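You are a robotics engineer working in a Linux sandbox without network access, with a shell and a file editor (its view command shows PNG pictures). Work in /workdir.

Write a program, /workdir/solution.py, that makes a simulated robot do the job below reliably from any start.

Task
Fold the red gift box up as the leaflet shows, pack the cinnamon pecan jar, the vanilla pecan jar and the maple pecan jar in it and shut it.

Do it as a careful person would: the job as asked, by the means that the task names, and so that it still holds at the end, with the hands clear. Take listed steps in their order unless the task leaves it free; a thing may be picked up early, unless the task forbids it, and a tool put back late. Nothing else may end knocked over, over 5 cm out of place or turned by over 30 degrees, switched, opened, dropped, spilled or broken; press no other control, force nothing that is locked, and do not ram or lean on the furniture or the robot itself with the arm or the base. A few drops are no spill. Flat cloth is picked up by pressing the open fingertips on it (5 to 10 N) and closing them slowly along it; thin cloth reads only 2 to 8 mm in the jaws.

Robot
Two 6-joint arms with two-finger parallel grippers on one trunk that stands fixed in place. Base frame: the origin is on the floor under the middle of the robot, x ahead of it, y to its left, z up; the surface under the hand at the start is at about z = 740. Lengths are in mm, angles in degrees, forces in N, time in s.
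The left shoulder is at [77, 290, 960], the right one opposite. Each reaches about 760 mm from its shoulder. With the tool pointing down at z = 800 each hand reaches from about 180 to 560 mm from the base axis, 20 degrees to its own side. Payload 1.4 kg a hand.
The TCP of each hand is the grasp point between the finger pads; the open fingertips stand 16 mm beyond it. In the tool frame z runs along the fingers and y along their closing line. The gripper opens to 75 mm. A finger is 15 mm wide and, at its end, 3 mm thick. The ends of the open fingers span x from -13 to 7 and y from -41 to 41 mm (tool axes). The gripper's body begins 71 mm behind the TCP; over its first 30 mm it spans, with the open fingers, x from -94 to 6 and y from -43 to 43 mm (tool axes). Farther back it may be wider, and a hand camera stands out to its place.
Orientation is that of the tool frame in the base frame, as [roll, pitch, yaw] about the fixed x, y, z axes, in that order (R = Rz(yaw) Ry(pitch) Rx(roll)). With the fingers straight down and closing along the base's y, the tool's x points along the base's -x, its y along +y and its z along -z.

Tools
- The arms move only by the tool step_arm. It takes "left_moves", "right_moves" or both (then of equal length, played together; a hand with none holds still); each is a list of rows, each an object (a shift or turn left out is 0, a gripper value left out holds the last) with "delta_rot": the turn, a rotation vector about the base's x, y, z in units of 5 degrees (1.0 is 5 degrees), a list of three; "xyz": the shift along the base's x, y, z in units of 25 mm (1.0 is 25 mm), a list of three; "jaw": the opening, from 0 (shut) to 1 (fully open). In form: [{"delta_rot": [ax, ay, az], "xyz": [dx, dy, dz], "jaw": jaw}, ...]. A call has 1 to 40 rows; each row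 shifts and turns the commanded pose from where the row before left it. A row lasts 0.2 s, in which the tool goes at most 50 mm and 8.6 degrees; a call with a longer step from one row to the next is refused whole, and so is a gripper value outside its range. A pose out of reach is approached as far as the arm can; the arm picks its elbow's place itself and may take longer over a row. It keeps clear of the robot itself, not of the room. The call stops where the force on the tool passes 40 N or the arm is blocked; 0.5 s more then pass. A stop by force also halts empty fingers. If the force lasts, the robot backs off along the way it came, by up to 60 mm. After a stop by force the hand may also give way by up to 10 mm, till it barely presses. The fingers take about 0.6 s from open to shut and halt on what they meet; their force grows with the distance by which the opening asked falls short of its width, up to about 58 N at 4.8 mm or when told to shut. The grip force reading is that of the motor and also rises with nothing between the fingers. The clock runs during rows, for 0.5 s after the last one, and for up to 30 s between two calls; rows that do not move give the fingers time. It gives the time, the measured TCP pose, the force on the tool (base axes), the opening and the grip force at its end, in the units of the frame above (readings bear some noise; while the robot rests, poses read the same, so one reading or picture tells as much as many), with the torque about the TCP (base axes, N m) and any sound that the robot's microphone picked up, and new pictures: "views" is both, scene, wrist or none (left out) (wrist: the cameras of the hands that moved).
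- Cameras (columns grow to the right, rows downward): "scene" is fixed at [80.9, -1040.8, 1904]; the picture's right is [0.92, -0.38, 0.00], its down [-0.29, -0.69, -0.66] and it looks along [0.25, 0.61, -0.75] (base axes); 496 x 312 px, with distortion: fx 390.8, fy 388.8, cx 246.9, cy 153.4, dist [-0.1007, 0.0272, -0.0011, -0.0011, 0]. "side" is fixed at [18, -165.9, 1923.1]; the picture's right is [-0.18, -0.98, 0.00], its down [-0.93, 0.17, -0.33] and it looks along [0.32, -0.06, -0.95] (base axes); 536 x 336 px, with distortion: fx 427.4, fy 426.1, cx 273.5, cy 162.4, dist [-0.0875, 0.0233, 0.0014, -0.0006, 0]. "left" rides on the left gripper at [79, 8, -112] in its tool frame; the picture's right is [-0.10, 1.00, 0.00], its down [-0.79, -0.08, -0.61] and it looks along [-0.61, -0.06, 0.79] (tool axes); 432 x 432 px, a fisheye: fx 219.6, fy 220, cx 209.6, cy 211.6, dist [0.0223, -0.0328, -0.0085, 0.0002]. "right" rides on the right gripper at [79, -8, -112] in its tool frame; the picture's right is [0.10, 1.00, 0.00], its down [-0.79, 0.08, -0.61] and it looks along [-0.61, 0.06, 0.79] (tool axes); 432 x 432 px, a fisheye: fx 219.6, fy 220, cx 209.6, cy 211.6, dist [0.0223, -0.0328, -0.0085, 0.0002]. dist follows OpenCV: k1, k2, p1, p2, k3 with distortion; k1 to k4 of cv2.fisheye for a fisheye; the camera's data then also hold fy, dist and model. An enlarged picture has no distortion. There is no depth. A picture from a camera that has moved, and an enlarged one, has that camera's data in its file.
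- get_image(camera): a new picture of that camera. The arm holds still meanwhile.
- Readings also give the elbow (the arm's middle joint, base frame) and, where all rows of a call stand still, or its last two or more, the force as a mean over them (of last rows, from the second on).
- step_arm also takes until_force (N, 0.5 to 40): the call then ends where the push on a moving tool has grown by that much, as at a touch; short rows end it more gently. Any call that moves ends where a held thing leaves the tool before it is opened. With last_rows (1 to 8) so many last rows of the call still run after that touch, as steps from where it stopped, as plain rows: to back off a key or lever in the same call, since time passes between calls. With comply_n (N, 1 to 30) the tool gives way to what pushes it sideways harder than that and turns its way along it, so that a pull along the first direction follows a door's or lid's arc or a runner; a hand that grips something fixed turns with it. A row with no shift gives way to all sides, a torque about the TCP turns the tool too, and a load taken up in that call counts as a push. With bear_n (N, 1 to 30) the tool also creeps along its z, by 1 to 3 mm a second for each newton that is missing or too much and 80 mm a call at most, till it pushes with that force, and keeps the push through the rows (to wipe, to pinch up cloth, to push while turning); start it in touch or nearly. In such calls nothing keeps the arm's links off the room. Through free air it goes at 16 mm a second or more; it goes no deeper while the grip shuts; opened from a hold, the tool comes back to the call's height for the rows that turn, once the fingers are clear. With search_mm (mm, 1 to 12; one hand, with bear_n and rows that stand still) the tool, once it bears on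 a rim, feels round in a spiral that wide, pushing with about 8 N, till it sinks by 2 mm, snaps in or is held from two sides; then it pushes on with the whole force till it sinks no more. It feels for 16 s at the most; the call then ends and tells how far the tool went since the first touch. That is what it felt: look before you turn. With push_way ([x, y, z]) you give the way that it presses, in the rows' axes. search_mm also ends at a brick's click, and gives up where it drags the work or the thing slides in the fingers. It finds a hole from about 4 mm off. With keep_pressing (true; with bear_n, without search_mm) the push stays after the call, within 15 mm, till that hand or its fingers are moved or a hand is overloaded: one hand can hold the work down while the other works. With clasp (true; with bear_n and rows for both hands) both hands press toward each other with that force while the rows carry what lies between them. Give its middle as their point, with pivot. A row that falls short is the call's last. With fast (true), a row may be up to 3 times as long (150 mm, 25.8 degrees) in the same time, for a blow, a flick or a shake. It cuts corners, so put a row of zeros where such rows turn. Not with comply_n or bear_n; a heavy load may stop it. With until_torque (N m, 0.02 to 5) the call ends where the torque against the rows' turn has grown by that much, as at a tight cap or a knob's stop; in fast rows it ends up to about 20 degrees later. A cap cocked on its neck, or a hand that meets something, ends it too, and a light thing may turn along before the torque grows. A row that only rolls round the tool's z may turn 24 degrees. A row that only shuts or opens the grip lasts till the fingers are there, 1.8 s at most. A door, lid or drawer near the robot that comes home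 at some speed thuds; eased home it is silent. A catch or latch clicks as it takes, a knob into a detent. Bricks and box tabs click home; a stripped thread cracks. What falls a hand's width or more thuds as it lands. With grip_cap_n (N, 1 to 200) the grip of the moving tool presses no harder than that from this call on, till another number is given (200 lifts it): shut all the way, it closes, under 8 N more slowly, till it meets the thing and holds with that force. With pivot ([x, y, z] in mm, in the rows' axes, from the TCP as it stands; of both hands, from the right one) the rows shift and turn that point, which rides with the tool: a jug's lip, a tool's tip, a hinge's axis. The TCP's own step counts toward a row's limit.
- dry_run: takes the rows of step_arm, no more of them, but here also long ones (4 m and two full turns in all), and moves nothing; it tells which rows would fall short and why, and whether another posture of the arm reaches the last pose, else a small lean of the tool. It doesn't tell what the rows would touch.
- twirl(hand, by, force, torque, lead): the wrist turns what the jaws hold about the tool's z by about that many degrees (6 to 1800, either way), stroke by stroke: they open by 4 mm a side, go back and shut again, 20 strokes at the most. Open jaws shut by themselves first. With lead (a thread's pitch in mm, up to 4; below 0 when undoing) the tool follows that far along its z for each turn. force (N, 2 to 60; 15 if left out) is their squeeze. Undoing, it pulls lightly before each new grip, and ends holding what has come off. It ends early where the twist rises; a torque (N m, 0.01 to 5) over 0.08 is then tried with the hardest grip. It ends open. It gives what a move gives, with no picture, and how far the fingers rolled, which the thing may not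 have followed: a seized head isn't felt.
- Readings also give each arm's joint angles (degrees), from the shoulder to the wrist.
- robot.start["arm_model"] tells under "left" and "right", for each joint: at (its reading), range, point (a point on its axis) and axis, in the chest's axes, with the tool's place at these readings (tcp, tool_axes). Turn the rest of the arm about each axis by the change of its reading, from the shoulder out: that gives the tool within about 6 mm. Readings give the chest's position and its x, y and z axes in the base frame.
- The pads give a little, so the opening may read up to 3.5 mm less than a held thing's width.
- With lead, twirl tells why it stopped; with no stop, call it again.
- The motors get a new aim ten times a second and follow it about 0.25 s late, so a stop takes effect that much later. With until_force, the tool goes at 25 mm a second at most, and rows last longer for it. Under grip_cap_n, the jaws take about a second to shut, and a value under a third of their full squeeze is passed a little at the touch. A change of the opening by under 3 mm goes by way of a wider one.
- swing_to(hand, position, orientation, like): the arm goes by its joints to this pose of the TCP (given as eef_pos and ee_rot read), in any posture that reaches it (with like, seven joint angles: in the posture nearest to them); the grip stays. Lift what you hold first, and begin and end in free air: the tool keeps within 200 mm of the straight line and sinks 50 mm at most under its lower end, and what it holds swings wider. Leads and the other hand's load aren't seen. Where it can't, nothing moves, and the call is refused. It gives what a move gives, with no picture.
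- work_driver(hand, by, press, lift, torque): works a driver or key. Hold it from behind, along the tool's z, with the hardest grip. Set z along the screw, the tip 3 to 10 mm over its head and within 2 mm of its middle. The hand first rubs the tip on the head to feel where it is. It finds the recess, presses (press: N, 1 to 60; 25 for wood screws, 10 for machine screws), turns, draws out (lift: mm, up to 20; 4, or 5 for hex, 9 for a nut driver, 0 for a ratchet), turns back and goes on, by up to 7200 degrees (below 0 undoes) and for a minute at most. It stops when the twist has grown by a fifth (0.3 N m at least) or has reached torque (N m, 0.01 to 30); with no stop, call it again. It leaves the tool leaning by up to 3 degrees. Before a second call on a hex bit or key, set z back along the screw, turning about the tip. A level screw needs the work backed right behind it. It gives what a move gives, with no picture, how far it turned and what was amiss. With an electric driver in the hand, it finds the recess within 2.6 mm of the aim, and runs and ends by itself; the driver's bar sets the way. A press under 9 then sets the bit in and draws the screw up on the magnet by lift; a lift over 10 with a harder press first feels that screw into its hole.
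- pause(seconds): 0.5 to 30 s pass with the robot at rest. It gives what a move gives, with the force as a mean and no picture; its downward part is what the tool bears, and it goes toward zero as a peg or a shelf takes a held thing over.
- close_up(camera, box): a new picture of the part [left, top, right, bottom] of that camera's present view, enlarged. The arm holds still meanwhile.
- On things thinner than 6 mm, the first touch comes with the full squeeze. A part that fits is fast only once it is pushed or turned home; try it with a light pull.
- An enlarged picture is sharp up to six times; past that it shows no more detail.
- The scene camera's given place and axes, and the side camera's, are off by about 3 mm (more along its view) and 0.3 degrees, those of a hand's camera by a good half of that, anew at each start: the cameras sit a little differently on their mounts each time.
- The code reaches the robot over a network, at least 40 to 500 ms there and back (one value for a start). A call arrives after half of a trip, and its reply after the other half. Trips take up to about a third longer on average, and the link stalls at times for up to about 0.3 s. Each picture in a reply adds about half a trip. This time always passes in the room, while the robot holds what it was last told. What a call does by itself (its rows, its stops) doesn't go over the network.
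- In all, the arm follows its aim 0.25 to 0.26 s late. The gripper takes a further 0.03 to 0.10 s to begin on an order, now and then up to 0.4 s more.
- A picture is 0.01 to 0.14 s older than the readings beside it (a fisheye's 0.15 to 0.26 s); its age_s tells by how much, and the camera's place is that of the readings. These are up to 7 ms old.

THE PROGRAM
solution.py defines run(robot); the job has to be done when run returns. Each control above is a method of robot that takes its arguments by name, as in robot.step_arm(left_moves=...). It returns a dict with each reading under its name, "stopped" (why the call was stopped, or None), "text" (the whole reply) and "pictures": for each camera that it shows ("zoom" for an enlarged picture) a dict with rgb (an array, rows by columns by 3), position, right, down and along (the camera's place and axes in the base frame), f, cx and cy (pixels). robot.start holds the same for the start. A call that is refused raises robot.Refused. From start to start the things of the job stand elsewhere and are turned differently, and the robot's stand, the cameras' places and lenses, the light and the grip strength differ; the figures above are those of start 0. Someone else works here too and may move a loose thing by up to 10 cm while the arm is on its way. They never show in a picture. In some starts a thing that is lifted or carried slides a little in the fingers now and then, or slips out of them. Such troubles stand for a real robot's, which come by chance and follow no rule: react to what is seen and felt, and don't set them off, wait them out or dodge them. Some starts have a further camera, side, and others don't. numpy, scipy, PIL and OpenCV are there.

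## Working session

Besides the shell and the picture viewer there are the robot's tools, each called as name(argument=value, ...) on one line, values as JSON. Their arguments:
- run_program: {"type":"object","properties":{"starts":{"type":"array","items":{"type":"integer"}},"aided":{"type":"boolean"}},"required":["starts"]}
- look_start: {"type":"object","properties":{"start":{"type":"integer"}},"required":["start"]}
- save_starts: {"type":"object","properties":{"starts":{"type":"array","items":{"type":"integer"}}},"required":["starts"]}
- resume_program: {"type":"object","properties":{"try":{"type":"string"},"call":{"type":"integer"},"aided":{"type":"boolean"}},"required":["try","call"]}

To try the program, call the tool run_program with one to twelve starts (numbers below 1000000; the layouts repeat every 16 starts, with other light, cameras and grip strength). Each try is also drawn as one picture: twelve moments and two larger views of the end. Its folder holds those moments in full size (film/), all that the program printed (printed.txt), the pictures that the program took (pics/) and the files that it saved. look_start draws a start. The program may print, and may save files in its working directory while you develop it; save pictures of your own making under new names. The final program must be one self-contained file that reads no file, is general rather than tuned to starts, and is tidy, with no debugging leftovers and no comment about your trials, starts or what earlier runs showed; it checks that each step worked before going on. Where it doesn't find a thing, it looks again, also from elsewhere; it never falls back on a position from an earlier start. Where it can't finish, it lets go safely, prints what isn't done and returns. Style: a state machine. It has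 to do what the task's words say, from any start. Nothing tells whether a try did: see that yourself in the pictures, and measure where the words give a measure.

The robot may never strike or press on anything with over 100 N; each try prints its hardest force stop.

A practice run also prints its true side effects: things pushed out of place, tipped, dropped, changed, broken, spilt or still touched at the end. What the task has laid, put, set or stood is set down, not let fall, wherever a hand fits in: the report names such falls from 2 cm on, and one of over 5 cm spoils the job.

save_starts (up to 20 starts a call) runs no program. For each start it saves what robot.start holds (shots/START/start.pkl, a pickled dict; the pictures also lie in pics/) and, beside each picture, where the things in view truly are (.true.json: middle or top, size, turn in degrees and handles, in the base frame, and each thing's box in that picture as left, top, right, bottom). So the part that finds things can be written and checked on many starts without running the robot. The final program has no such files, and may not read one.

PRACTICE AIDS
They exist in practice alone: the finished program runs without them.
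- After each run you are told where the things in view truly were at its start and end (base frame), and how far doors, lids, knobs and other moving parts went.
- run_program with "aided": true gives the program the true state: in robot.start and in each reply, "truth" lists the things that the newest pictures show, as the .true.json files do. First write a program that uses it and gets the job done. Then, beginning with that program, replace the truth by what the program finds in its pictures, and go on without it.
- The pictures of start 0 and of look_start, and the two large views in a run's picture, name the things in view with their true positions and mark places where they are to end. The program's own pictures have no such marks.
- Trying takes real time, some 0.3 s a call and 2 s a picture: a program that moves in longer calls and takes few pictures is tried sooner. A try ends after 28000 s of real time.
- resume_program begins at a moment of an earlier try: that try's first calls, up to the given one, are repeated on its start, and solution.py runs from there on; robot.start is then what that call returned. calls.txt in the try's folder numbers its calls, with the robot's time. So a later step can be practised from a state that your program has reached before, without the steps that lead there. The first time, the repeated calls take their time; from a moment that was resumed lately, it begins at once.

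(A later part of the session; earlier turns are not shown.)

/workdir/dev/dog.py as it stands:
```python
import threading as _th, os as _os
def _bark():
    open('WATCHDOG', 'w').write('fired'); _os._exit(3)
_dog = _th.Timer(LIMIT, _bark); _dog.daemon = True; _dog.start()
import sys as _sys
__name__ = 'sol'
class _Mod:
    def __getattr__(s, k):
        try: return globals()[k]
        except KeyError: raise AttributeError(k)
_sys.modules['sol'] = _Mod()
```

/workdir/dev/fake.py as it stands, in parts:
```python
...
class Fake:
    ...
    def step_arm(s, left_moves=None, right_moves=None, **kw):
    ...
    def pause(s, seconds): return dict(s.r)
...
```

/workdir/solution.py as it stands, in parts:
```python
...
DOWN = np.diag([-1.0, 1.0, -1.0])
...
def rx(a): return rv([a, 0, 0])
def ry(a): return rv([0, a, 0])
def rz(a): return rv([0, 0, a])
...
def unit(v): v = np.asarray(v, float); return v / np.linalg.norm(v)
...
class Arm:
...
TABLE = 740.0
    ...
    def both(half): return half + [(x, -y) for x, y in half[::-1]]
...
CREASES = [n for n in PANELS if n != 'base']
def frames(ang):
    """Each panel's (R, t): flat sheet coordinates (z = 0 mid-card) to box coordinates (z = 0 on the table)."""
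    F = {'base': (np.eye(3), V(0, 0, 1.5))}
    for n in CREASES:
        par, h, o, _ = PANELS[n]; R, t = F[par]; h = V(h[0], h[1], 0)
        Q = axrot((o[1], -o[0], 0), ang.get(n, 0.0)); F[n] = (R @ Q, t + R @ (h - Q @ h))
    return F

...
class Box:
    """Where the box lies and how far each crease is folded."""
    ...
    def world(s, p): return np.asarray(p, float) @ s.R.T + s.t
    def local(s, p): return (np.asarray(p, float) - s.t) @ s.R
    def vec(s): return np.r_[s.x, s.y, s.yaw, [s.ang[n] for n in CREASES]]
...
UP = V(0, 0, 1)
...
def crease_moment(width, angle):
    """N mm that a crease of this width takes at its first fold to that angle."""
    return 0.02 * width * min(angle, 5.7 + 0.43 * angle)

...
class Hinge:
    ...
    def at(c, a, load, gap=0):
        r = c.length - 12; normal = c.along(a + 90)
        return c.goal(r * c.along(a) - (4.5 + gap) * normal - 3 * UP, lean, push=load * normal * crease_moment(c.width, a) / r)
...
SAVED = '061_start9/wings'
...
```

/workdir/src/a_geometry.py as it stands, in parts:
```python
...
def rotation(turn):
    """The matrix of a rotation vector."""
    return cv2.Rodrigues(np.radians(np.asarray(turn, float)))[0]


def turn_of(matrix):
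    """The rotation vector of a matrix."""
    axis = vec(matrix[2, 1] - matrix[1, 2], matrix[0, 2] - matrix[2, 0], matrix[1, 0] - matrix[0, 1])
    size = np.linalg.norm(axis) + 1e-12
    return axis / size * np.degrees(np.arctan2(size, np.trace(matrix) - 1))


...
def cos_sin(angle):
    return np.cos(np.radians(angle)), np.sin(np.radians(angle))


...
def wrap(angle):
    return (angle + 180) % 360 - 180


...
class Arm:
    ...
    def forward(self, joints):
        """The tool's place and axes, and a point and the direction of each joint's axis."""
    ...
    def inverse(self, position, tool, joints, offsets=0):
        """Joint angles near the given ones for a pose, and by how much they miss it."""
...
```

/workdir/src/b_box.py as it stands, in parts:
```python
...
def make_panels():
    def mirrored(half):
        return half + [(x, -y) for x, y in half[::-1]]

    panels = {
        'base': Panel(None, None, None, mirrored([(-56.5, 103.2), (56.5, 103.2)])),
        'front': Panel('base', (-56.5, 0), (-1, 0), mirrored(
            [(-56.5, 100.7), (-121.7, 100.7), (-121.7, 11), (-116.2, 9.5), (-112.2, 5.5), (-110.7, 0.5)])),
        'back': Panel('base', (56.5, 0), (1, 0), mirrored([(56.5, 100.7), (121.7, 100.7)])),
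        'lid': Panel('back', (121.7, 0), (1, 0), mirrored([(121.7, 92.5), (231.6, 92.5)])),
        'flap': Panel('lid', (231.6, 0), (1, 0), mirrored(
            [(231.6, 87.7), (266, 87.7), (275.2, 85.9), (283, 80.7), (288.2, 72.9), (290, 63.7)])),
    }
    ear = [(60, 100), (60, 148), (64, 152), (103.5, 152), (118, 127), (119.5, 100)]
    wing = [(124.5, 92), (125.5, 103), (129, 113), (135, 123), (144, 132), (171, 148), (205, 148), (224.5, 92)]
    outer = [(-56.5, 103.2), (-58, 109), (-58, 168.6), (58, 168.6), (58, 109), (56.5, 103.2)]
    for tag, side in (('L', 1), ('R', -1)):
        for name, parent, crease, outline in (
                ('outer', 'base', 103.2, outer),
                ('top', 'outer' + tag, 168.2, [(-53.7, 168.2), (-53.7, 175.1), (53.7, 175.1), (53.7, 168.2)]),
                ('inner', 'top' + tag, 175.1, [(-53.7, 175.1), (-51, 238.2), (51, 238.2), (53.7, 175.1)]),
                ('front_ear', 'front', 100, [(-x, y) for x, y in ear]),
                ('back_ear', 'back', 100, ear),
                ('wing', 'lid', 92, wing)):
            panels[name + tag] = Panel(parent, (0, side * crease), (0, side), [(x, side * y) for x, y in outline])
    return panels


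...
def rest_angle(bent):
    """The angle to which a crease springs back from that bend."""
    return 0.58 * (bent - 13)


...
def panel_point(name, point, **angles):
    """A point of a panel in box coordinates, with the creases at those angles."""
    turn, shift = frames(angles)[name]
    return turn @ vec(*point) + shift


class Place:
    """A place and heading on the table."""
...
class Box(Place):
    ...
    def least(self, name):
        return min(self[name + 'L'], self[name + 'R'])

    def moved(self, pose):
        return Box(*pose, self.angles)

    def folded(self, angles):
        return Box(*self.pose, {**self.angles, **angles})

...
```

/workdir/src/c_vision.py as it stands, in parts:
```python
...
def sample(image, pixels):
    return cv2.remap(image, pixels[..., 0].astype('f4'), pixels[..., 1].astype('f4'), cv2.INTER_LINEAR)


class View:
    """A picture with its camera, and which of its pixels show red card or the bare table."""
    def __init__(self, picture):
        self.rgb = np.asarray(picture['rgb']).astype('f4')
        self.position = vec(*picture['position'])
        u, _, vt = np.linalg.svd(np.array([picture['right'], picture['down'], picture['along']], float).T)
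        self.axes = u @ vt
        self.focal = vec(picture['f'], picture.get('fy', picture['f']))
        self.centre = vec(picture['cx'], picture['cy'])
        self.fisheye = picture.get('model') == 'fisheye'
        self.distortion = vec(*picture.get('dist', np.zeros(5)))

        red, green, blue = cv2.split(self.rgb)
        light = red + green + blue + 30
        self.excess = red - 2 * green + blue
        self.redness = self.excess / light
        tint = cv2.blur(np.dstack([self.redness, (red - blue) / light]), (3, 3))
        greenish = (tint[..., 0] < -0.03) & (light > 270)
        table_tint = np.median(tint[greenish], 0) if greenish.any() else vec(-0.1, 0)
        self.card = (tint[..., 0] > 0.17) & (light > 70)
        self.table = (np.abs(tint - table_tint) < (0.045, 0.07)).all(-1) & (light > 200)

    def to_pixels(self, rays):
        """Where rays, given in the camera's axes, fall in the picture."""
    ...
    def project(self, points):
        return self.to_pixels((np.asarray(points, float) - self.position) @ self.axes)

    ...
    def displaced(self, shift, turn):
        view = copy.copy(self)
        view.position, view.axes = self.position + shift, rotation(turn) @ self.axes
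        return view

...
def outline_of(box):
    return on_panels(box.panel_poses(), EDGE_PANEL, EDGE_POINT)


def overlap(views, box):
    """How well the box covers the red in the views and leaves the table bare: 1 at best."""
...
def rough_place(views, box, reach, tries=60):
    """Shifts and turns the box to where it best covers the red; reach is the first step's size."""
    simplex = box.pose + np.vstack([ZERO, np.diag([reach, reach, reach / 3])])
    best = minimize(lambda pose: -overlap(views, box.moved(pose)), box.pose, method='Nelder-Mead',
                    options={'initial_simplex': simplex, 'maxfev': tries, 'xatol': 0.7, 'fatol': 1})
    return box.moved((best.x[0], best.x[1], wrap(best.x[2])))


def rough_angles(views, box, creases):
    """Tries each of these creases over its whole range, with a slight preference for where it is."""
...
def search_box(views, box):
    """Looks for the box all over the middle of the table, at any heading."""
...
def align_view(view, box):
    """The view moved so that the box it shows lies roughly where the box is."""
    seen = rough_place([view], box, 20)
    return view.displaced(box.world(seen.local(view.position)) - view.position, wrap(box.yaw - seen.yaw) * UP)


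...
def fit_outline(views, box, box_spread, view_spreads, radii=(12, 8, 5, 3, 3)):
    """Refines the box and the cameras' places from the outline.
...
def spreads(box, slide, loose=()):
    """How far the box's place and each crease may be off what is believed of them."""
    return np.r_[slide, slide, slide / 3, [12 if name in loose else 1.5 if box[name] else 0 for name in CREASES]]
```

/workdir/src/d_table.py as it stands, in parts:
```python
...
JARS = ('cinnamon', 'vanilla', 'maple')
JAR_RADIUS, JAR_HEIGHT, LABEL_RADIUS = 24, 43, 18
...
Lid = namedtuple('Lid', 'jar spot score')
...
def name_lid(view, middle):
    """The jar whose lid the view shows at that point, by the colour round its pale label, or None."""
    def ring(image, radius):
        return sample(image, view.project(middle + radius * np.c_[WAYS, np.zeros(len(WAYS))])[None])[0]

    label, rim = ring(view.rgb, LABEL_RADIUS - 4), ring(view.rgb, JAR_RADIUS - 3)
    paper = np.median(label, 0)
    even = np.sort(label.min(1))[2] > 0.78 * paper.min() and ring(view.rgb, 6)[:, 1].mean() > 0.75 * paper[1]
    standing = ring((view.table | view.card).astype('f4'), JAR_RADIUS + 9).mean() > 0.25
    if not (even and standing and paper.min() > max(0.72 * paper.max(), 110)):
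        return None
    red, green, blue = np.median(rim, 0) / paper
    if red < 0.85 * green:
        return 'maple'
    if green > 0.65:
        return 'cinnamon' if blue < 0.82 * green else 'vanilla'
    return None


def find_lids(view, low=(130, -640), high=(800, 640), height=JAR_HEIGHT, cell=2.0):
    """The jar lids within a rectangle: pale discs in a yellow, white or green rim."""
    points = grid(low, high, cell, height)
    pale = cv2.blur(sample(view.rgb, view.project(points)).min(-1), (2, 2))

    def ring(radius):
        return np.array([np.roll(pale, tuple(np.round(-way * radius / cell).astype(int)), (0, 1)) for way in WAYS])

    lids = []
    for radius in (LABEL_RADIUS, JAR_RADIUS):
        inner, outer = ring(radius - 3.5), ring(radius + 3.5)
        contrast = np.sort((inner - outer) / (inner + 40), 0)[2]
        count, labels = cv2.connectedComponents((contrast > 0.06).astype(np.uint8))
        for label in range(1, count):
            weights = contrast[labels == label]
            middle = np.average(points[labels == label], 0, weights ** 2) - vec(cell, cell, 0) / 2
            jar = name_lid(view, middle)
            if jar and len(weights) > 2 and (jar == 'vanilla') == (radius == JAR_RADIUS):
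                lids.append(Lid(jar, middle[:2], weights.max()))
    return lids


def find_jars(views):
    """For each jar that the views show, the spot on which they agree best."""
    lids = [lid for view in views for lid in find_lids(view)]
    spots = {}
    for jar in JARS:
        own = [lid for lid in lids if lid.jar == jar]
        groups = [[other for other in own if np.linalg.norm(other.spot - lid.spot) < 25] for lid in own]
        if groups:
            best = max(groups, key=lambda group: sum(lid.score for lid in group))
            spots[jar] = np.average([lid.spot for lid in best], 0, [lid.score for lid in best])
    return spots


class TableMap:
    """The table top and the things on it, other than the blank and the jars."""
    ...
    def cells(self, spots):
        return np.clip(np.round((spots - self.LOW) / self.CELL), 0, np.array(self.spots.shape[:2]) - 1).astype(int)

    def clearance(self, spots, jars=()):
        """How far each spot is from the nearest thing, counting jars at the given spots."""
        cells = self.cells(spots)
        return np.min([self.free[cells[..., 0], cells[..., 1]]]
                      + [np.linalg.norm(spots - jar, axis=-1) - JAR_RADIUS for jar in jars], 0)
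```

View /workdir/tmp/a.png

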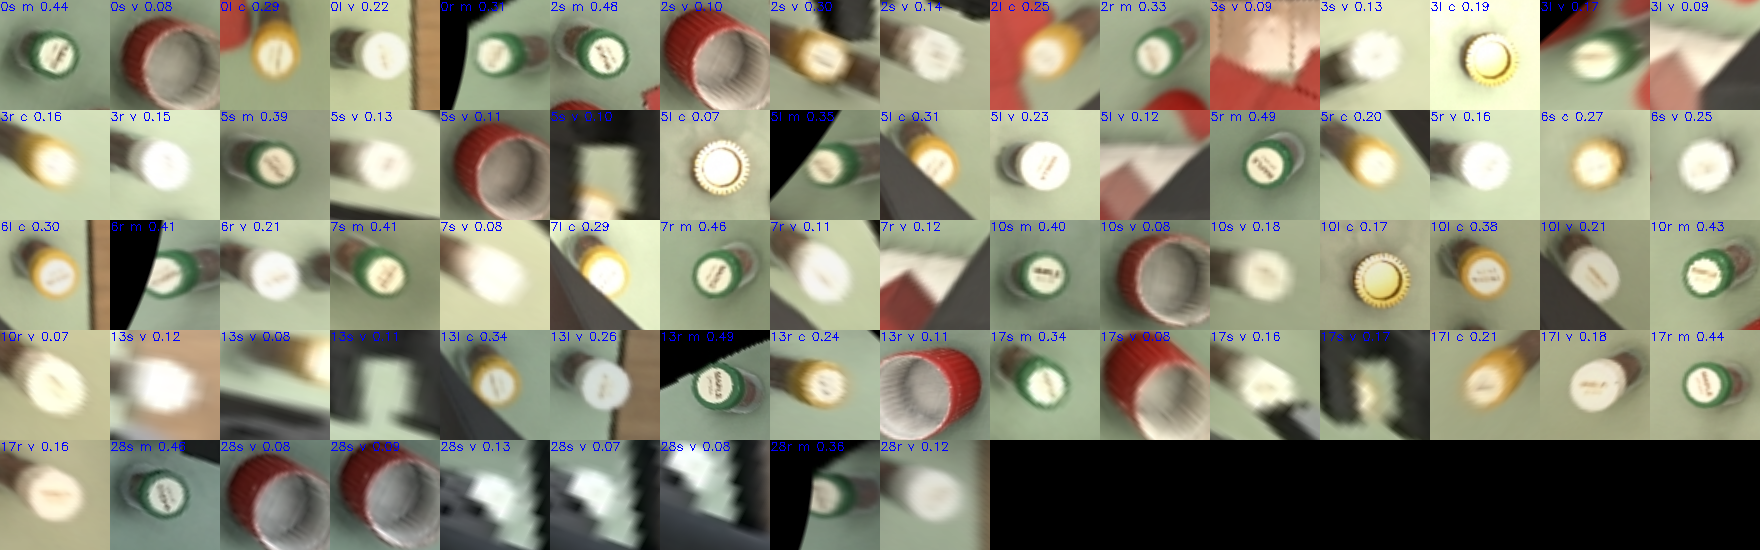

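```bash
cd /workdir && python3 - <<'E'
s=open('src/d_table.py').read()
s=s.replace("paper.min() > max(0.72 * paper.max(), 110)","paper.min() > max(0.72 * paper.max(), 0.95 * view.table_pallor)")
s=s.replace('''                lids.append(Lid(jar, middle[:2], weights.max()))
''','''                flank = middle + JAR_RADIUS * unit((view.position - middle) * (1, 1, 0)) - 28 * UP
                nuts, top = sample(view.rgb[..., 1], view.project([[flank, middle + vec(12, 0, 0)]]))[0]
                lids.append(Lid(jar, middle[:2], weights.max() * (1 if nuts < 0.6 * top else 0.3)))
''')
s=s.replace('''    for jar in JARS:
        own = [lid for lid in lids if lid.jar == jar]
''','''    for jar in ('maple', 'cinnamon', 'vanilla'):
        own = [lid for lid in lids
               if lid.jar == jar and all(np.linalg.norm(lid.spot - spot) > 35 for spot in spots.values())]
''')
open('src/d_table.py','w').write(s)
s=open('src/c_vision.py').read()
s=s.replace("& (light > 200)\n","& (light > 200)\n        self.table_pallor = np.median(self.rgb[self.table].min(1)) if self.table.any() else 120\n")
open('src/c_vision.py','w').write(s)
E
cat > src/e_rig.py <<'E'
# ---------------------------------------------------------------- moving the hands

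class Trouble(Exception):
    """A step cannot go on as planned."""


Goal = namedtuple('Goal', 'position axes jaw push')
TIP = (0, 0, 16)


def goal(place, hand, point, out=0, back=0, spin=0, jaw=0, on=TIP, push=ZERO):
    """Puts the tool's point `on` at a point of the place; all is mirrored for the right hand.

    The hand leans out to its own side and back toward the robot, and spins about its fingers.
    """
    mirror = vec(1, hand.side, 1)
    axes = place.axes @ rx(-hand.side * out) @ ry(-back) @ rz(hand.side * spin) @ DOWN
    return Goal(place.world(mirror * point) - axes @ (mirror * on), axes, jaw, place.axes @ (mirror * push))


class Hand:
    """One arm: where it reads, where it truly is and where it was last sent.

    The readings' error is modelled as six joint offsets, a shift and the sag of two wrist joints.
    """
    ERROR_MEAN = np.r_[np.zeros(9), 1, 1.5]
    ERROR_SPREAD = vec(1.5, 1.5, 1.5, 4, 4, 4, 15, 15, 15, 1.5, 1.5)
    JOINT_STIFFNESS = vec(250, 350, 330, 13, 12.5, 10) * 1000

    def __init__(self, name, start):
        self.name, self.tag, self.side = name, name[0].upper(), 1 if name == 'left' else -1
        self.arm = Arm(start['arm_model'][name], start['chest position'])
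        self.errors, self.nudge = np.zeros(11), ZERO
        self.information = np.diag(self.ERROR_SPREAD ** -2.0)
        self.evidence = self.information @ self.ERROR_MEAN
        self.update(start)
        self.command, self.bias = self.reading, np.zeros(6)
        self.goal = Goal(*self.pose(), self.opening, ZERO)

    def update(self, reply):
        roll, pitch, yaw = reply[self.name + '_ee_rot']
        self.reading = vec(*reply[self.name + '_eef_pos']), rz(yaw) @ ry(pitch) @ rx(roll)
        self.joints = vec(*reply[self.name + '_joint angles'])[Arm.JOINTS]
        self.force = vec(*reply[self.name + '_force'])
        self.opening = reply[self.name + '_opening']

    def wrist_load(self, joints):
        place, axes, points, ways = self.arm.forward(joints)
        weight_at = place + axes @ vec(-44, 0, -130)
        return 0.0069 * (ways[3:5] * np.cross(weight_at - points[3:5], -UP)).sum(1)

    def offsets(self, joints):
        return self.errors[:6] + np.r_[0, 0, 0, self.errors[9:] * self.wrist_load(joints), 0]

    def pose(self):
        """The tool's true place and axes."""
        joints = self.arm.inverse(*self.reading, self.joints)[0]
        read, true = self.arm.forward(joints), self.arm.forward(joints + self.offsets(joints))
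        position = self.reading[0] + true[0] - read[0] + self.errors[6:9] + self.nudge
        return position, true[1] @ read[1].T @ self.reading[1]

    def view(self, picture):
        """A picture of this hand's camera, from where the camera truly is."""
        view, (position, axes) = View(picture), self.pose()
        turn = axes @ self.reading[1].T
        return view.displaced(position + turn @ (view.position - self.reading[0]) - view.position, turn_of(turn))

    def learn(self, believed, found, covariance):
        """Takes in that the camera stood at `found` rather than at `believed`."""
        position, turn = self.pose()[0], turn_of(found.axes @ believed.axes.T)
        seen = found.position + rotation(turn) @ (position - believed.position)
        place, _, points, ways = self.arm.forward(self.joints + self.offsets(self.joints))
        by_joint = np.vstack([np.radians(np.cross(ways, place - points).T), ways.T])
        slopes = np.c_[by_joint, np.eye(6)[:, :3], by_joint[:, 3:5] * self.wrist_load(self.joints)]
        weighted = slopes.T @ np.linalg.inv(np.diag(vec(1, 1, 1, 0.25, 0.25, 0.25) ** 2) + covariance)
        self.information += weighted @ slopes
        self.evidence += weighted @ (np.r_[seen - position + self.nudge, turn] + slopes @ self.errors)
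        self.errors = np.linalg.solve(self.information, self.evidence)
        self.nudge = self.nudge + seen - self.pose()[0]
        self.learnt = np.r_[seen - position, turn]  #dev

    def encode(self, target):
        """A goal as numbers that can be blended: place, lean, spin, opening and push."""
        lean = unit(np.cross(UP, -target.axes[:, 2])) * np.degrees(np.arccos(np.clip(-target.axes[2, 2], -1, 1)))
        upright = rotation(-lean) @ target.axes @ DOWN
        spin = wrap(np.degrees(np.arctan2(upright[1, 0], upright[0, 0])) + 40 * self.side) - 40 * self.side
        return np.r_[target.position, lean[:2], spin, target.jaw, target.push]

    def rows_to(self, code, joints):
        """Makes the encoded goal this hand's; gives the command's shift and turn, and the joints there."""
        self.goal = Goal(code[:3], rotation((*code[3:5], 0)) @ rz(code[5]) @ DOWN, code[6], code[7:])
        offsets, position = self.offsets(joints), self.goal.position - self.errors[6:9] - self.nudge
        joints, miss = self.arm.inverse(position, self.goal.axes, joints + offsets, offsets)
        joints = joints - self.offsets(joints)
        place, axes, points, ways = self.arm.forward(joints)
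        give = np.cross(ways, place + axes @ TIP - points) @ self.goal.push / self.JOINT_STIFFNESS
        place, axes = self.arm.forward(joints + np.degrees(give))[:2]
        before, self.command = self.command, (place + self.bias[:3], rotation(self.bias[3:]) @ axes)
        return self.command[0] - before[0], turn_of(self.command[1] @ before[1].T), joints, miss


Row = namedtuple('Row', 'leg moves goals')


class Rig:
    """Both hands, moved along paths of true poses, and what they know of the box."""

    def __init__(self, robot):
        self.robot = robot
        self.hands = self.left, self.right = [Hand(name, robot.start) for name in ('left', 'right')]
        self.fixed_cameras = [name for name in ('scene', 'side') if name in robot.start['pictures']]
        self.box = None
        self.clicks = 0

    def other(self, hand):
        return self.right if hand is self.left else self.left

    def plan(self, paths, step, turn):
        """Cuts the paths into rows; nothing is changed if one of them is out of reach."""
        rows, joints = [], {hand: hand.joints for hand in paths}
        before = {hand: (hand.goal, hand.command) for hand in paths}
        for leg, targets in enumerate(zip(*paths.values())):
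            starts = np.array([hand.encode(hand.goal) for hand in paths])
            spans = np.array([hand.encode(target) for hand, target in zip(paths, targets)]) - starts
            lengths = [np.linalg.norm(spans[:, k:k + 3], axis=1) / most for k, most in ((0, step), (3, turn), (7, 8))]
            for share in np.linspace(0, 1, int(np.max(lengths) + 0.99 or 1) + 1 + (np.max(lengths) < 0.01))[1:]:
                changes = {}
                for hand, code in zip(paths, starts + share * spans):
                    *changes[hand], joints[hand], miss = hand.rows_to(code, joints[hand])
                    if miss > 12:
                        note('miss', hand.name, code, joints[hand])  #dev
                        for each in paths:
                            each.goal, each.command = before[each]
                        raise Trouble(f'the {hand.name} hand cannot reach')
                parts = 1 + int(max(max(np.linalg.norm(shift) / 49, np.linalg.norm(twist) / 8.5)
                                    for shift, twist in changes.values()))
                moves = {hand: {'xyz': (shift / 25 / parts).tolist(), 'delta_rot': (twist / 5 / parts).tolist(),
                                'jaw': float(np.clip(hand.goal.jaw / 75, 0, 1))}
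                         for hand, (shift, twist) in changes.items()}
                rows += [Row(leg, moves, {hand: (hand.goal, hand.command) for hand in paths})] * parts
        return rows

    def go(self, paths, step=35, turn=8, resumes=4, **options):
        """Plays each hand's list of goals, the lists together."""
        legs = max(len(path) for path in paths.values())
        paths = {hand: list(path) + [path[-1]] * (legs - len(path)) for hand, path in paths.items()}
        rows = self.plan(paths, step, turn)
        for first in range(0, len(rows), 40):
            batch = rows[first:first + 40]
            reply = self.robot.step_arm(
                **{hand.name + '_moves': [row.moves[hand] for row in batch] for hand in paths}, **options)
            self.take(reply)
            if not reply['stopped'] and 'out of reach' not in reply['text']:
                continue
            row = batch[min(int(re.search(r'row (\d+)', reply['text'] + ' row 1')[1]), len(batch)) - 1]
            let_slip = 'left the tool' in (reply['stopped'] or '')
            for hand in paths:
                hand.goal, hand.command = row.goals[hand]
                if reply['stopped']:
                    hand.command = hand.reading
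                if not let_slip:
                    hand.goal, hand.bias = Goal(*hand.pose(), hand.goal.jaw, ZERO), np.zeros(6)
            if not (let_slip and resumes):
                raise Trouble(reply['stopped'] or 'out of reach')
            return self.go({hand: path[row.leg:] for hand, path in paths.items()}, step, turn, resumes - 1, **options)

    def take(self, reply):
        for hand in self.hands:
            hand.update(reply)
        self.clicks += sum(line.count('click') for line in reply['text'].split('\n') if 'heard' in line)

    def settle(self, hands):
        """Takes up what the hands rest short of their goals."""
        for _ in range(3):
            paths = {}
            for hand in hands:
                position, axes = hand.pose()
                error = np.r_[hand.goal.position - position, turn_of(hand.goal.axes @ axes.T)]
                if np.abs(error[:3]).max() > 1 or np.abs(error[3:]).max() > 1.5:
                    hand.bias = hand.bias + 0.9 * np.clip(error, -15, 15)
                    paths[hand] = [hand.goal]
            if not paths:
                break
            self.go(paths)

    def shift(self, hands, by=ZERO, jaw=None, push=None, **options):
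        self.go({hand: [Goal(hand.goal.position + by, hand.goal.axes, hand.goal.jaw if jaw is None else jaw,
                             hand.goal.push if push is None else push)] for hand in hands}, **options)

    def travel(self, goals, height):
        """Goes up, over at a height that clears the work, and down."""
        def raised(target):
            lack = TABLE + height - (target.position + target.axes @ TIP)[2]
            return target._replace(position=target.position + max(lack, 0) * UP, push=ZERO)

        self.go({hand: [raised(hand.goal), raised(target), target] for hand, target in goals.items()})

    def land(self, hands, drop, force):
        """Sets the fingertips down by drop and presses with that force."""
        self.shift(hands, -drop * UP, step=6)
        self.shift(hands, push=-min(force, 16) * UP)
        for _ in range(6):
            off = [hand for hand in hands if abs(force - hand.force[2]) > 2.5]
            if not off:
                break
            self.go({hand: [hand.goal._replace(
                position=hand.goal.position + UP * np.clip((hand.force[2] + hand.goal.push[2]) / 2.2, -4, 5),
                push=-force * UP)] for hand in off})

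    def view(self, hand):
        return hand.view(self.robot.get_image(camera=hand.name)['pictures'][hand.name])

    def fixed_views(self):
        return [View(self.robot.get_image(camera=name)['pictures'][name]) for name in self.fixed_cameras]

    def measure(self, hands, views, box, slide, loose=(), view_spread=(3, 1)):
        """Fits the box to the hands' views and corrects the hands by it. Gives None if it does not fit."""
        fit = fit_outline(views, box, spreads(box, slide, loose), [view_spread] * len(views))
        good = [hits > 30 and overlap([view], fit.box) > 0.55 for view, hits in zip(fit.views, fit.hits)]
        for k in np.flatnonzero(good):
            hands[k].learn(views[k], fit.views[k], fit.covariances[k])
        seen(self, hands, views, box, fit, good, slide, loose)  #dev
        return fit.box if any(good) else None

    def aim(self, hands):
        """Brings the hands to their goals as their cameras show the box, which must not have moved."""
        if self.measure(hands, [self.view(hand) for hand in hands], self.box, 0, view_spread=(5, 2)) is None:
            raise Trouble('the box is not where it was')
        self.shift(hands)
        self.settle(hands)

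    def approach(self, goals, height):
        self.travel(goals, height)
        self.aim(list(goals))

    def glance(self, hands, expected):
        """Measures the named creases, and where the box lies, from where the hands are."""
        views = [self.view(hand) for hand in hands]
        box = self.measure(hands, views, rough_angles(views, self.box.folded(expected), expected), 3, expected)
        if box is None:
            raise Trouble('the box is not where it was')
        self.box = box

    def watch(self, expected=None):
        """Raises both hands beside the box and measures where it lies and the named creases."""
        expected = expected or {}
        stand = Place(np.clip(self.box.x, 340, 440), np.clip(self.box.y, -110, 110), 0)
        self.travel({hand: goal(stand, hand, (-10, 165, 225), 25, 12, -90, 75) for hand in self.hands}, 130)
        views = [self.view(hand) for hand in self.hands]
        box = self.box.folded(expected)
        for search in (False, True):
            if search:
                box = search_box(views + self.fixed_views(), box)
            rough = rough_place(views, rough_angles(views, rough_place(views, box, 15), expected), 5)
            found = self.measure(self.hands, views, rough, 10, expected)
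            if found is not None:
                self.box = found
                return views
        raise Trouble('the box is not to be seen')


E
python3 - <<'E'
s=open('/workdir/src/e_rig.py').read()
s=s.replace("int(np.max(lengths) + 0.99 or 1) + 1 + (np.max(lengths) < 0.01))","max(int(np.max(lengths) + 0.99), 1) + 1)")
s=s.replace("def rows_to","def advance").replace("hand.rows_to","hand.advance")
open('/workdir/src/e_rig.py','w').write(s)
E
cat > src/f_fold.py <<'E'
# ---------------------------------------------------------------- folding

EAR_X, BOX_X = 365, 425
BLANK_EDGE = EDGE_POINT[::3]


def choose_work_place(table):
    """Where to lay the blank: near the middle, on the table, and with room for the hands at its sides."""
    def cost(place):
        stands = (place, Place(EAR_X, place.y, 0))
        blank = min(table.clearance(stand.world(BLANK_EDGE)[:, :2]).min() for stand in stands)
        hands = table.clearance(stands[1].world([(x, y, 0) for x in (0, 50) for y in (238, -238)])[:, :2]).min()
        return place.y ** 2 + 20 * place.x + 100 * max(18 - blank, 0) ** 2 + 4 * max(90 - hands, 0) ** 2

    nearest = np.clip(table.front + 143, 400, 440)
    return min((Place(x, y, 0) for x in np.arange(nearest, 441, 10) for y in range(-130, 131, 5)), key=cost)


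def plan_slide(table, box, target):
    """Poses that take the flat blank to the target past the things on the table."""
    span = target.pose - box.pose

    def route(shares, detour):
        via = box.pose + span * shares + vec(0, detour, 0)
        return np.r_[np.linspace(box.pose, via, 9), np.linspace(via, target.pose, 9)[1:]]

    def cost(poses):
        edges = np.array([Place(*pose).world(BLANK_EDGE)[:, :2] for pose in poses])
        length = np.linalg.norm(np.diff(edges, axis=0), axis=-1).mean(1).sum()
        near_robot = np.maximum(150 - edges[..., 0].min(1), 0).mean()
        return length + 2 * near_robot + np.sqrt((np.maximum(16 - table.clearance(edges), 0) ** 4).sum())

    return min((route(shares, detour) for shares in itertools.product((0.5, 0, 1), repeat=3)
                for detour in (0, -40, 40)), key=cost)


def slide_blank(rig, poses):
    """Draws the flat blank along the poses with two fingertips, as far as it turns by 45 degrees."""
    poses = [pose for pose in poses if abs(pose[2] - poses[0][2]) <= 45]
    half_turn = (poses[-1][2] - poses[0][2]) / 2
    paths = {}
    for hand in rig.hands:
        grip = vec(25, 0, 3) + rz(-rig.box.yaw - half_turn) @ vec(0, 82 * hand.side, 0)
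        spots = np.array([Place(*pose).world(grip) for pose in poses])
        paths[hand] = [goal(Place(*spot[:2], 0), hand, 3 * UP, 30, 20)._replace(push=4 * way - 8 * UP)
                       for spot, way in zip(spots, unit(np.diff(spots, axis=0, prepend=spots[:1])))]
    rig.approach({hand: path[0]._replace(position=path[0].position + 15 * UP, push=ZERO)
                  for hand, path in paths.items()}, 70)
    rig.shift(rig.hands, -15 * UP, step=6)
    rig.go(paths, step=15)
    tell(rig, 'slid')  #dev
    rig.shift(rig.hands, push=-8 * UP)
    rig.shift(rig.hands, 25 * UP, push=ZERO, step=10)
    rig.box = rig.box.moved(poses[-1])


def check_grip(hands, what):
    tell(hands, 'grip ' + what)  #dev
    if min(hand.opening for hand in hands) < 0.8:
        raise Trouble(f'the fingers missed the {what}')


class Hinge:
    """A crease that lies on the table and the panel on it, as one hand works on them."""

    def __init__(self, rig, hand, name, point, outward, length, width, aside=0):
        self.box, self.hand, self.name, self.length, self.width, self.aside = rig.box, hand, name, length, width, aside
        self.point, self.outward = vec(*point, HALF_CARD), vec(*outward, 0)
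        self.angle = self.box[name]
        self.bite = min((length * cos_sin(self.angle)[1] - 7.5) / cos_sin(55)[1], 18)

    def along(self, angle):
        cos, sin = cos_sin(angle)
        return cos * self.outward + sin * UP

    def goal(self, offset, angle, jaw=0, across=0, push=ZERO):
        """The fingertips at an offset from the crease, the fingers in line with a panel at that angle.

        across picks a point between the fingertips, toward the inner one.
        """
        point = self.point + offset
        if self.outward[0]:
            return goal(self.box, self.hand, point, self.aside, 90 - angle, -90, jaw, (0, across, 16), push)
        return goal(self.box, self.hand, point, 90 - angle, self.aside, 0, jaw, (0, -across, 16), push)

    def held(self, angle, jaw=0, withdrawn=0):
        return self.goal((self.length - self.bite + withdrawn) * self.along(angle), angle, jaw)


def front_hinge(rig):
    return Hinge(rig, rig.right, 'front', (-56.5, 40), (-1, 0), 65.2, 200)


def ear_hinge(rig, hand, aside):
    return Hinge(rig, hand, 'back_ear' + hand.tag, (82, 100), (0, 1), 52, 60, aside)


def side_hinge(rig, hand):
    return Hinge(rig, hand, 'inner' + hand.tag, (0, 174), (0, 1), 64.2, 107)


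def pry(rig, hinges, height):
    """Pinches flat panels between their edge and their crease and rocks them up a little."""
    hands, length = [hinge.hand for hinge in hinges], hinges[0].length
    wide = min(length + 11, 75)
    rig.approach({hinge.hand: hinge.goal(hinge.outward * length / 2 + 10 * UP, 87.5, wide) for hinge in hinges}, height)
    above = {hand: hand.goal.position[2] for hand in hands}
    rig.land(hands, 10, 20)
    level = {hand: hand.goal.position[2] - above[hand] + 11.5 for hand in hands}
    note('level', list(level.values()))  #dev

    def play(steps, lift=0, **options):
        rig.go({hinge.hand: [hinge.goal((level[hinge.hand] + lift) * UP - hinge.outward * (gap - length) / 2, angle,
                                        gap if gap == wide else gap - 12, gap / 2, -press * UP)
                             for angle, gap, press in steps] for hinge in hinges}, **options)

    for low, top, press in ((87.5, 118, 20), (89, 120, 14), (89, 120, 12)):
        play([(low, wide, 0.7 * press)] * 2 + [(low, length, press)] * 5, grip_cap_n=12)
        play([(angle, length, press) for angle in (89, 91, 93, 96, top)], turn=4)
        tell(hands, 'rocked')  #dev
        play([(top, wide, 8)] * 2)
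    play([(100, wide, 0)], lift=30, grip_cap_n=200)
    rig.glance(hands, {hinge.name: 14 for hinge in hinges})


def clamp(rig, hinges, height):
    """Takes slightly raised panels by their edges and brings them up to 55 degrees."""
    ready, shut, lift = {}, {}, {}
    for hinge in hinges:
        def bitten(angle):
            return hinge.length * hinge.along(angle) - hinge.bite * hinge.along(55)

        tip = bitten(hinge.angle) - HALF_CARD * UP
        ready[hinge.hand] = hinge.goal(tip + hinge.outward * (5 + hinge.bite * cos_sin(55)[0]), 55, 30, -15)
        shut[hinge.hand] = [hinge.goal(tip, 55, jaw, -max(jaw, 20) / 2) for jaw in (30, 20, 20, 0)]
        lift[hinge.hand] = [hinge.goal(bitten(angle), 55, 0, -across)
                            for angle, across in np.linspace((hinge.angle, 6), (55, 0), 6)]
    rig.approach(ready, height)
    rig.go(shut, step=6, grip_cap_n=200)
    rig.go(lift)
    check_grip(list(ready), 'panel')


def bend_up(rig, hinge, top):
    """Bends a clamped panel to that angle, follows it back and lets go."""
    rest = rest_angle(top) + 4
    rig.go({hinge.hand: [hinge.held(angle) for angle in arc(55, top)]})
    tell([hinge.hand], 'bent')  #dev
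    rig.go({hinge.hand: [hinge.held(angle) for angle in arc(top, rest)]
            + [hinge.held(rest, 30)] * 3 + [hinge.held(rest, 30, hinge.bite + 15)]})


def push_over(rig, hinges, top):
    """Presses standing panels over with the tips of the shut fingers, and lets them come back."""
    def touch(hinge, angle, load, gap=0):
        radius, normal = hinge.length - 12, hinge.along(angle + 90)
        return hinge.goal(radius * hinge.along(angle) - (4.5 + gap) * normal - 3 * UP, 70,
                          push=load * normal * crease_moment(hinge.width, angle) / radius)

    rig.approach({hinge.hand: touch(hinge, hinge.angle, 0, 12) for hinge in hinges}, 85)
    rig.go({hinge.hand: [touch(hinge, angle, min(load, 1))
                         for angle, load in np.linspace((hinge.angle, 0), (top, 1.9), 16)] for hinge in hinges})
    tell(rig, 'over')  #dev
    rig.go({hinge.hand: [touch(hinge, angle, load, 10 * (1 - load) ** 3)
                         for angle, load in np.linspace((top, 0.8), (rest_angle(top), 0), 8)] for hinge in hinges})
    rig.shift([hinge.hand for hinge in hinges], 35 * UP)


def twist_front_ears(rig, place):
    """Takes both front ears, carries the blank by them to the place and bends them far in, one by one."""
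    box = rig.box

    def grip(hand, angle, jaw=0, at=place):
        cos, sin = cos_sin(angle)
        point = vec(-56.5, 100, HALF_CARD) + ry(box['front'] - 90) @ vec(36 * sin, 36 * cos, 38)
        return goal(at, hand, point, back=90 - box['front'], spin=min(90 - angle, 70), jaw=jaw)

    start = {hand: box['front_ear' + hand.tag] for hand in rig.hands}
    rig.approach({hand: grip(hand, start[hand], 60, box)._replace(position=grip(hand, start[hand], 60, box).position
                                                                  + 45 * UP) for hand in rig.hands}, 85)
    rig.shift(rig.hands, -45 * UP, step=20)
    rig.go({hand: [grip(hand, angle, jaw, box)
                   for angle, jaw in np.linspace((start[hand], 50), (max(start[hand], 20), 0), 6)]
            for hand in rig.hands}, grip_cap_n=200)
    check_grip(rig.hands, 'front ears')
    rig.go({hand: [grip(hand, angle, 0, box) for angle in arc(max(start[hand], 20), 72)] + [grip(hand, 72)]
            for hand in rig.hands})
    rig.box = box.moved(place.pose)
    for hand in rig.hands:
        rig.go({hand: [grip(hand, angle) for angle in arc(72, 163)]})
        rig.go({hand: [grip(hand, angle) for angle in arc(163, 85)]})
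    rig.go({hand: [grip(hand, 85, 40)] * 3 for hand in rig.hands})


def side_point(outer, curl, reach, proud=0):
    """The point of a side's inner wall at that reach from its crease, standing proud of its outer face."""
    def ray(angle):
        return vec(0, *cos_sin(angle))

    return (vec(0, 103.2, HALF_CARD) + 65 * ray(outer) + 6.9 * ray(outer + curl / 2)
            + reach * ray(outer + curl) + proud * ray(outer + curl - 90))


def bend_sides(rig, hinges):
    """Stands the clamped sides upright, follows them back and lets go."""
    def held(hinge, outer, curl, jaw=0, withdrawn=0):
        point = side_point(outer, curl, hinge.length - hinge.bite + withdrawn)
        return goal(hinge.box, hinge.hand, point, 90 - outer - curl, jaw=jaw)

    rig.go({hinge.hand: [held(hinge, outer, max(55 - outer, 4)) for outer in range(0, 90, 8)] for hinge in hinges})
    tell(rig, 'sides up')  #dev
    rig.go({hinge.hand: [held(hinge, outer, 8) for outer in range(80, 45, -8)]
            + [held(hinge, 48, 8, 30)] * 3 + [held(hinge, 48, 8, 30, 35)] for hinge in hinges})


def carry(rig, hands, place):
    """Takes the box, which the hands hold, to the place."""
    box = rig.box
    rig.go({hand: [hand.goal._replace(position=place.world(box.local(hand.goal.position)),
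                                      axes=place.axes @ box.axes.T @ hand.goal.axes)] for hand in hands}, 15, 4)
    rig.box = box.moved(place.pose)


def raise_back_wall(rig, place):
    """Stands the back wall up by its ears; ends at the place with the right hand holding both right ears."""
    box, left, right = rig.box, rig.left, rig.right

    def ear(hand, wall, lean, jaw=0, withdrawn=0):
        point = vec(56.5, 100, 0) + ry(-wall) @ vec(40, 0, 28) + withdrawn * ry(-lean) @ UP
        return goal(box, hand, point, back=lean, jaw=jaw)

    start = box['back']
    rig.approach({right: ear(right, start, start, 30, 40), left: ear(left, 55, 18, 30, 50)}, 125)
    rig.go({right: [ear(right, start, start, 30)]})
    rig.go({right: [ear(right, start, start)]}, grip_cap_n=200)
    check_grip([right], 'right back ear')
    rig.go({right: [ear(right, angle, angle) for angle in arc(start, 57)]})
    rig.go({left: [ear(left, 55, 18, 30)]})
    rig.go({left: [ear(left, 55, 18)]}, grip_cap_n=200)
    check_grip([left], 'left back ear')
    rig.go({right: [ear(right, 57, 57, 30)] * 3 + [ear(right, 57, 45, 30, 70), goal(box, right, (-20, 110, 140), 0, 30)]})
    rig.go({left: [ear(left, angle, angle - 37) for angle in arc(55, 89)]})
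    carry(rig, [left, right], place)

    rig.go({right: [goal(rig.box, right, (-10, 110, 120), 0, 20, jaw=75)]})
    rig.box = rig.box.folded({'back': 89, **both(back_ear=90)})
    rig.glance(rig.hands, {})
    rig.travel({right: goal(rig.box, right, (2, 100, 26), 0, 30, jaw=24)}, 85)
    rig.settle([right])
    rig.shift([right], jaw=0, grip_cap_n=10)
    rig.shift([right], -12 * UP, push=-12 * UP, step=2)
    rig.shift([right], push=-4 * UP, grip_cap_n=200)
    check_grip([right], 'right ears')
    rig.shift([left], jaw=25)
    rig.shift([left], vec(-50, 0, 70))


def roll_side(rig, hand):
    """Stands a side up, rolls its inner wall over the ears and presses till the tabs click home."""
    box = rig.box
    outer, curl = box['outer' + hand.tag], box['top' + hand.tag] + box['inner' + hand.tag]

    def touch(outer, curl, gap=0, sunk=0, press=0):
        lean = min(np.clip(105 - outer - curl, 30, 50), (180 - curl) / 2)
        point = side_point(outer, curl, 45, 1.5 + 3 * (outer + curl < 150)) + vec(20, gap, -sunk)
        if curl > 85:
            jaw = np.clip((104.2 - point[1]) / cos_sin(lean)[0], 8, 75)
        else:
            jaw = np.interp(outer + curl, (70, 140), (0, 60))
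        return goal(box, hand, point, lean, 43, 0, jaw, (0, -jaw / 2, 16), -0.55 * press * UP)

    rig.travel({hand: touch(outer, curl, gap=32)}, 135)
    rig.settle([hand])
    clicks = rig.clicks
    curls = np.interp(range(7), (0, 3, 6), (curl, min(curl + 15, max(curl, 70)), max(curl, 70)))
    rig.go({hand: [touch(*angles) for angles in zip(np.linspace(outer, 90, 7), curls)] + [touch(90, max(curl, 90))]})
    rig.go({hand: [touch(90, angle, press=3) for angle in arc(max(curl, 90), 180, step=7)]})
    for press in (22, 28, 34, 40, 46):
        rig.go({hand: [touch(90, 180, sunk=4, press=press)]}, step=3)
        tell([hand], 'press %d clicks %d' % (press, rig.clicks - clicks))  #dev
        if hand.force[2] > (20 if rig.clicks >= clicks + 2 else 30):
            break
    rig.go({hand: [touch(90, 180, sunk=4, press=10)]})
    return rig.clicks > clicks


def wall_grip(box, hand, jaw, withdrawn=0):
    """The fingers astride a side wall near its front end."""
    return goal(box, hand, (-30 - withdrawn, 100, 54 + withdrawn), 0, 40, 0, jaw)


def take_walls(rig, hands):
    rig.go({hand: [goal(rig.box, hand, (-80, 190, 160), 10, 20, -40, 36)] for hand in hands})
    rig.approach({hand: wall_grip(rig.box, hand, 36, 30) for hand in hands}, 100)
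    rig.go({hand: [wall_grip(rig.box, hand, 36), wall_grip(rig.box, hand, 6)] for hand in hands}, grip_cap_n=200)


def leave_walls(rig, hands):
    rig.shift(hands, jaw=26, push=ZERO)
    rig.shift(hands, vec(-30, 0, 80))
    rig.go({hand: [goal(rig.box, hand, (-70, 170, 170), 10, 20, -40, 36)] for hand in hands})


E
cat > src/g_jars.py <<'E'
# ---------------------------------------------------------------- handling the jars

GRASP_HEIGHT, PACK_LEAN = 27, 28
SLOTS = (-56, 0, 56)
Grasp = namedtuple('Grasp', 'hand place lean')


def jar_goal(grasp, height, jaw):
    return goal(grasp.place, grasp.hand, height * UP, 0, grasp.lean, 0, jaw, ZERO)


def plan_grasp(hand, spot, lean, table, others):
    """The heading from which the hand best takes or sets down a jar at that spot, or None."""
    options, joints = [], hand.arm.home
    for heading in range(10, -111, -10):
        grasp = Grasp(hand, Place(*spot, hand.side * heading), lean)
        misses, slack = [], []
        for height in (105, GRASP_HEIGHT):
            joints, miss = hand.arm.inverse(*jar_goal(grasp, height, 75)[:2], joints)
            misses.append(miss)
            slack.append(np.abs(hand.arm.range - joints[:, None]).min())
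        target = jar_goal(grasp, GRASP_HEIGHT, 75)
        camera = target.position + target.axes @ vec(104, 0, -140)
        if max(misses) < 1 and min(slack) > 5 and camera[0] > 185:
            fingers = grasp.place.world([(x, y, 0) for x in (-20, 15) for y in (-45, 45)])[:, :2]
            bearing = np.degrees(np.arctan2(*(spot - hand.arm.points[0, :2])[::-1]))
            room = min(table.clearance(fingers, others).min(), 25)
            options.append((room + 0.3 * min(*slack, 25) - 0.08 * abs(heading + 20 - hand.side * bearing), grasp))
    return max(options, key=lambda option: option[0])[1] if options else None


def in_the_way(spots, poses):
    """Which jar spots the sliding blank, the folding hands or the standing lid would need."""
    work = Place(*poses[-1])
    swept = np.concatenate([Place(*pose).world(BLANK_EDGE)[:, :2] for pose in [*poses[::2], poses[-1]]])
    brushed = np.array([np.linalg.norm(swept - spot, axis=1).min() < JAR_RADIUS + 20 for spot in spots])
    x, y = np.transpose(spots)
    beside = (x > EAR_X - 100) & (x < EAR_X + 125) & (abs(y - work.y) < 350)
    return brushed | beside | (abs(y) < 225) | (abs(y - work.y) < 200)


def plan_parking(hand, spot, table, others, poses):
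    """How to take a jar and where to put it so that it is out of the way and can be packed from there."""
    spots = table.spots[::5, ::5][table.inland[::5, ::5] > JAR_RADIUS + 20]
    spots = spots[(hand.side * spots[:, 1] > 0) & (table.clearance(spots, others) > JAR_RADIUS + 35)]
    for margin in ((0, 0), (-12, 0), (12, 0), (0, -12 * hand.side)):
        spots = spots[~in_the_way(spots + margin, poses)]
    reach = np.linalg.norm(spots - hand.arm.points[0, :2], axis=1)
    costs = (np.linalg.norm(spots - spot, axis=1) + 3 * np.maximum(abs(reach - 400) - 130, 0)
             + 4 * np.maximum(95 - table.clearance(spots, others), 0))
    for lean in (PACK_LEAN, 14, 0, 38):
        take = plan_grasp(hand, spot, lean, table, others)
        for target in spots[np.argsort(costs)][:12] if take else ():
            put = plan_grasp(hand, target, lean, table, others)
            if put and plan_grasp(hand, target, PACK_LEAN, table, others):
                return take, put
    raise Trouble('there is no room to put a jar aside')


def check_jar(hand):
    tell([hand], 'jar')  #dev
    if hand.opening < 36:
        raise Trouble('the jar is not in the fingers')


def gate(box, hand, jaw):
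    """The point beside the box by which a hand passes the standing lid."""
    return goal(box, hand, (-20, 255, 105), PACK_LEAN, 0, -90, jaw, ZERO)


def take_jar(rig, jar, grasp):
    """Looks for the jar from just above it, and takes it."""
    hand = grasp.hand
    rig.travel({hand: jar_goal(grasp, 85, 75)}, 90)
    rig.settle([hand])
    spot = grasp.place.pose[:2]
    view = rig.view(hand)
    lids = [lid for lid in find_lids(view, spot - 60, spot + 60, cell=1.0) if np.linalg.norm(lid.spot - spot) < 20]
    seen_jar(rig, jar, view, spot, lids)  #dev
    if not lids:
        raise Trouble(f'the {jar} jar is not where it was')
    grasp = grasp._replace(place=Place(*max(lids, key=lambda lid: lid.score).spot, grasp.place.yaw))
    rig.go({hand: [jar_goal(grasp, 75, 75), jar_goal(grasp, GRASP_HEIGHT, 75)]}, step=20)
    rig.settle([hand])
    rig.go({hand: [jar_goal(grasp, GRASP_HEIGHT, 0)]}, grip_cap_n=30)
    check_jar(hand)
    return grasp


def carry_jar(rig, hand, path):
    for target in path:
        rig.go({hand: [target]})
        check_jar(hand)


def set_jar_down(rig, hand, target, lift):
    rig.go({hand: [target]}, step=12)
    check_jar(hand)
    rig.shift([hand], jaw=58, grip_cap_n=200)
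    rig.shift([hand], lift * UP, step=20)


def park_jar(rig, jar, take, put, table, others):
    take = take_jar(rig, jar, take)
    free_way = table.clearance(np.linspace(take.place.pose[:2], put.place.pose[:2], 20), others).min() > 55
    height = GRASP_HEIGHT + (16 if free_way else 58)
    carry_jar(rig, take.hand, [jar_goal(take, height, 0), jar_goal(put, height, 0)])
    rig.settle([take.hand])
    set_jar_down(rig, take.hand, jar_goal(put, GRASP_HEIGHT - 2, 0), 70)


def pack_jar(rig, jar, grasp, slot):
    box, hand = rig.box, grasp.hand

    def over_slot(height):
        return goal(rig.box, hand, (2, hand.side * slot, height), PACK_LEAN, 0, -90, 0, ZERO)

    rig.go({hand: [gate(box, hand, 75)]})
    grasp = take_jar(rig, jar, grasp)
    carry_jar(rig, hand, [jar_goal(grasp, 90, 0), gate(box, hand, 0), over_slot(105)])
    rig.aim([hand])
    set_jar_down(rig, hand, over_slot(GRASP_HEIGHT + 1), 82)


E
cat > src/h_lid.py <<'E'
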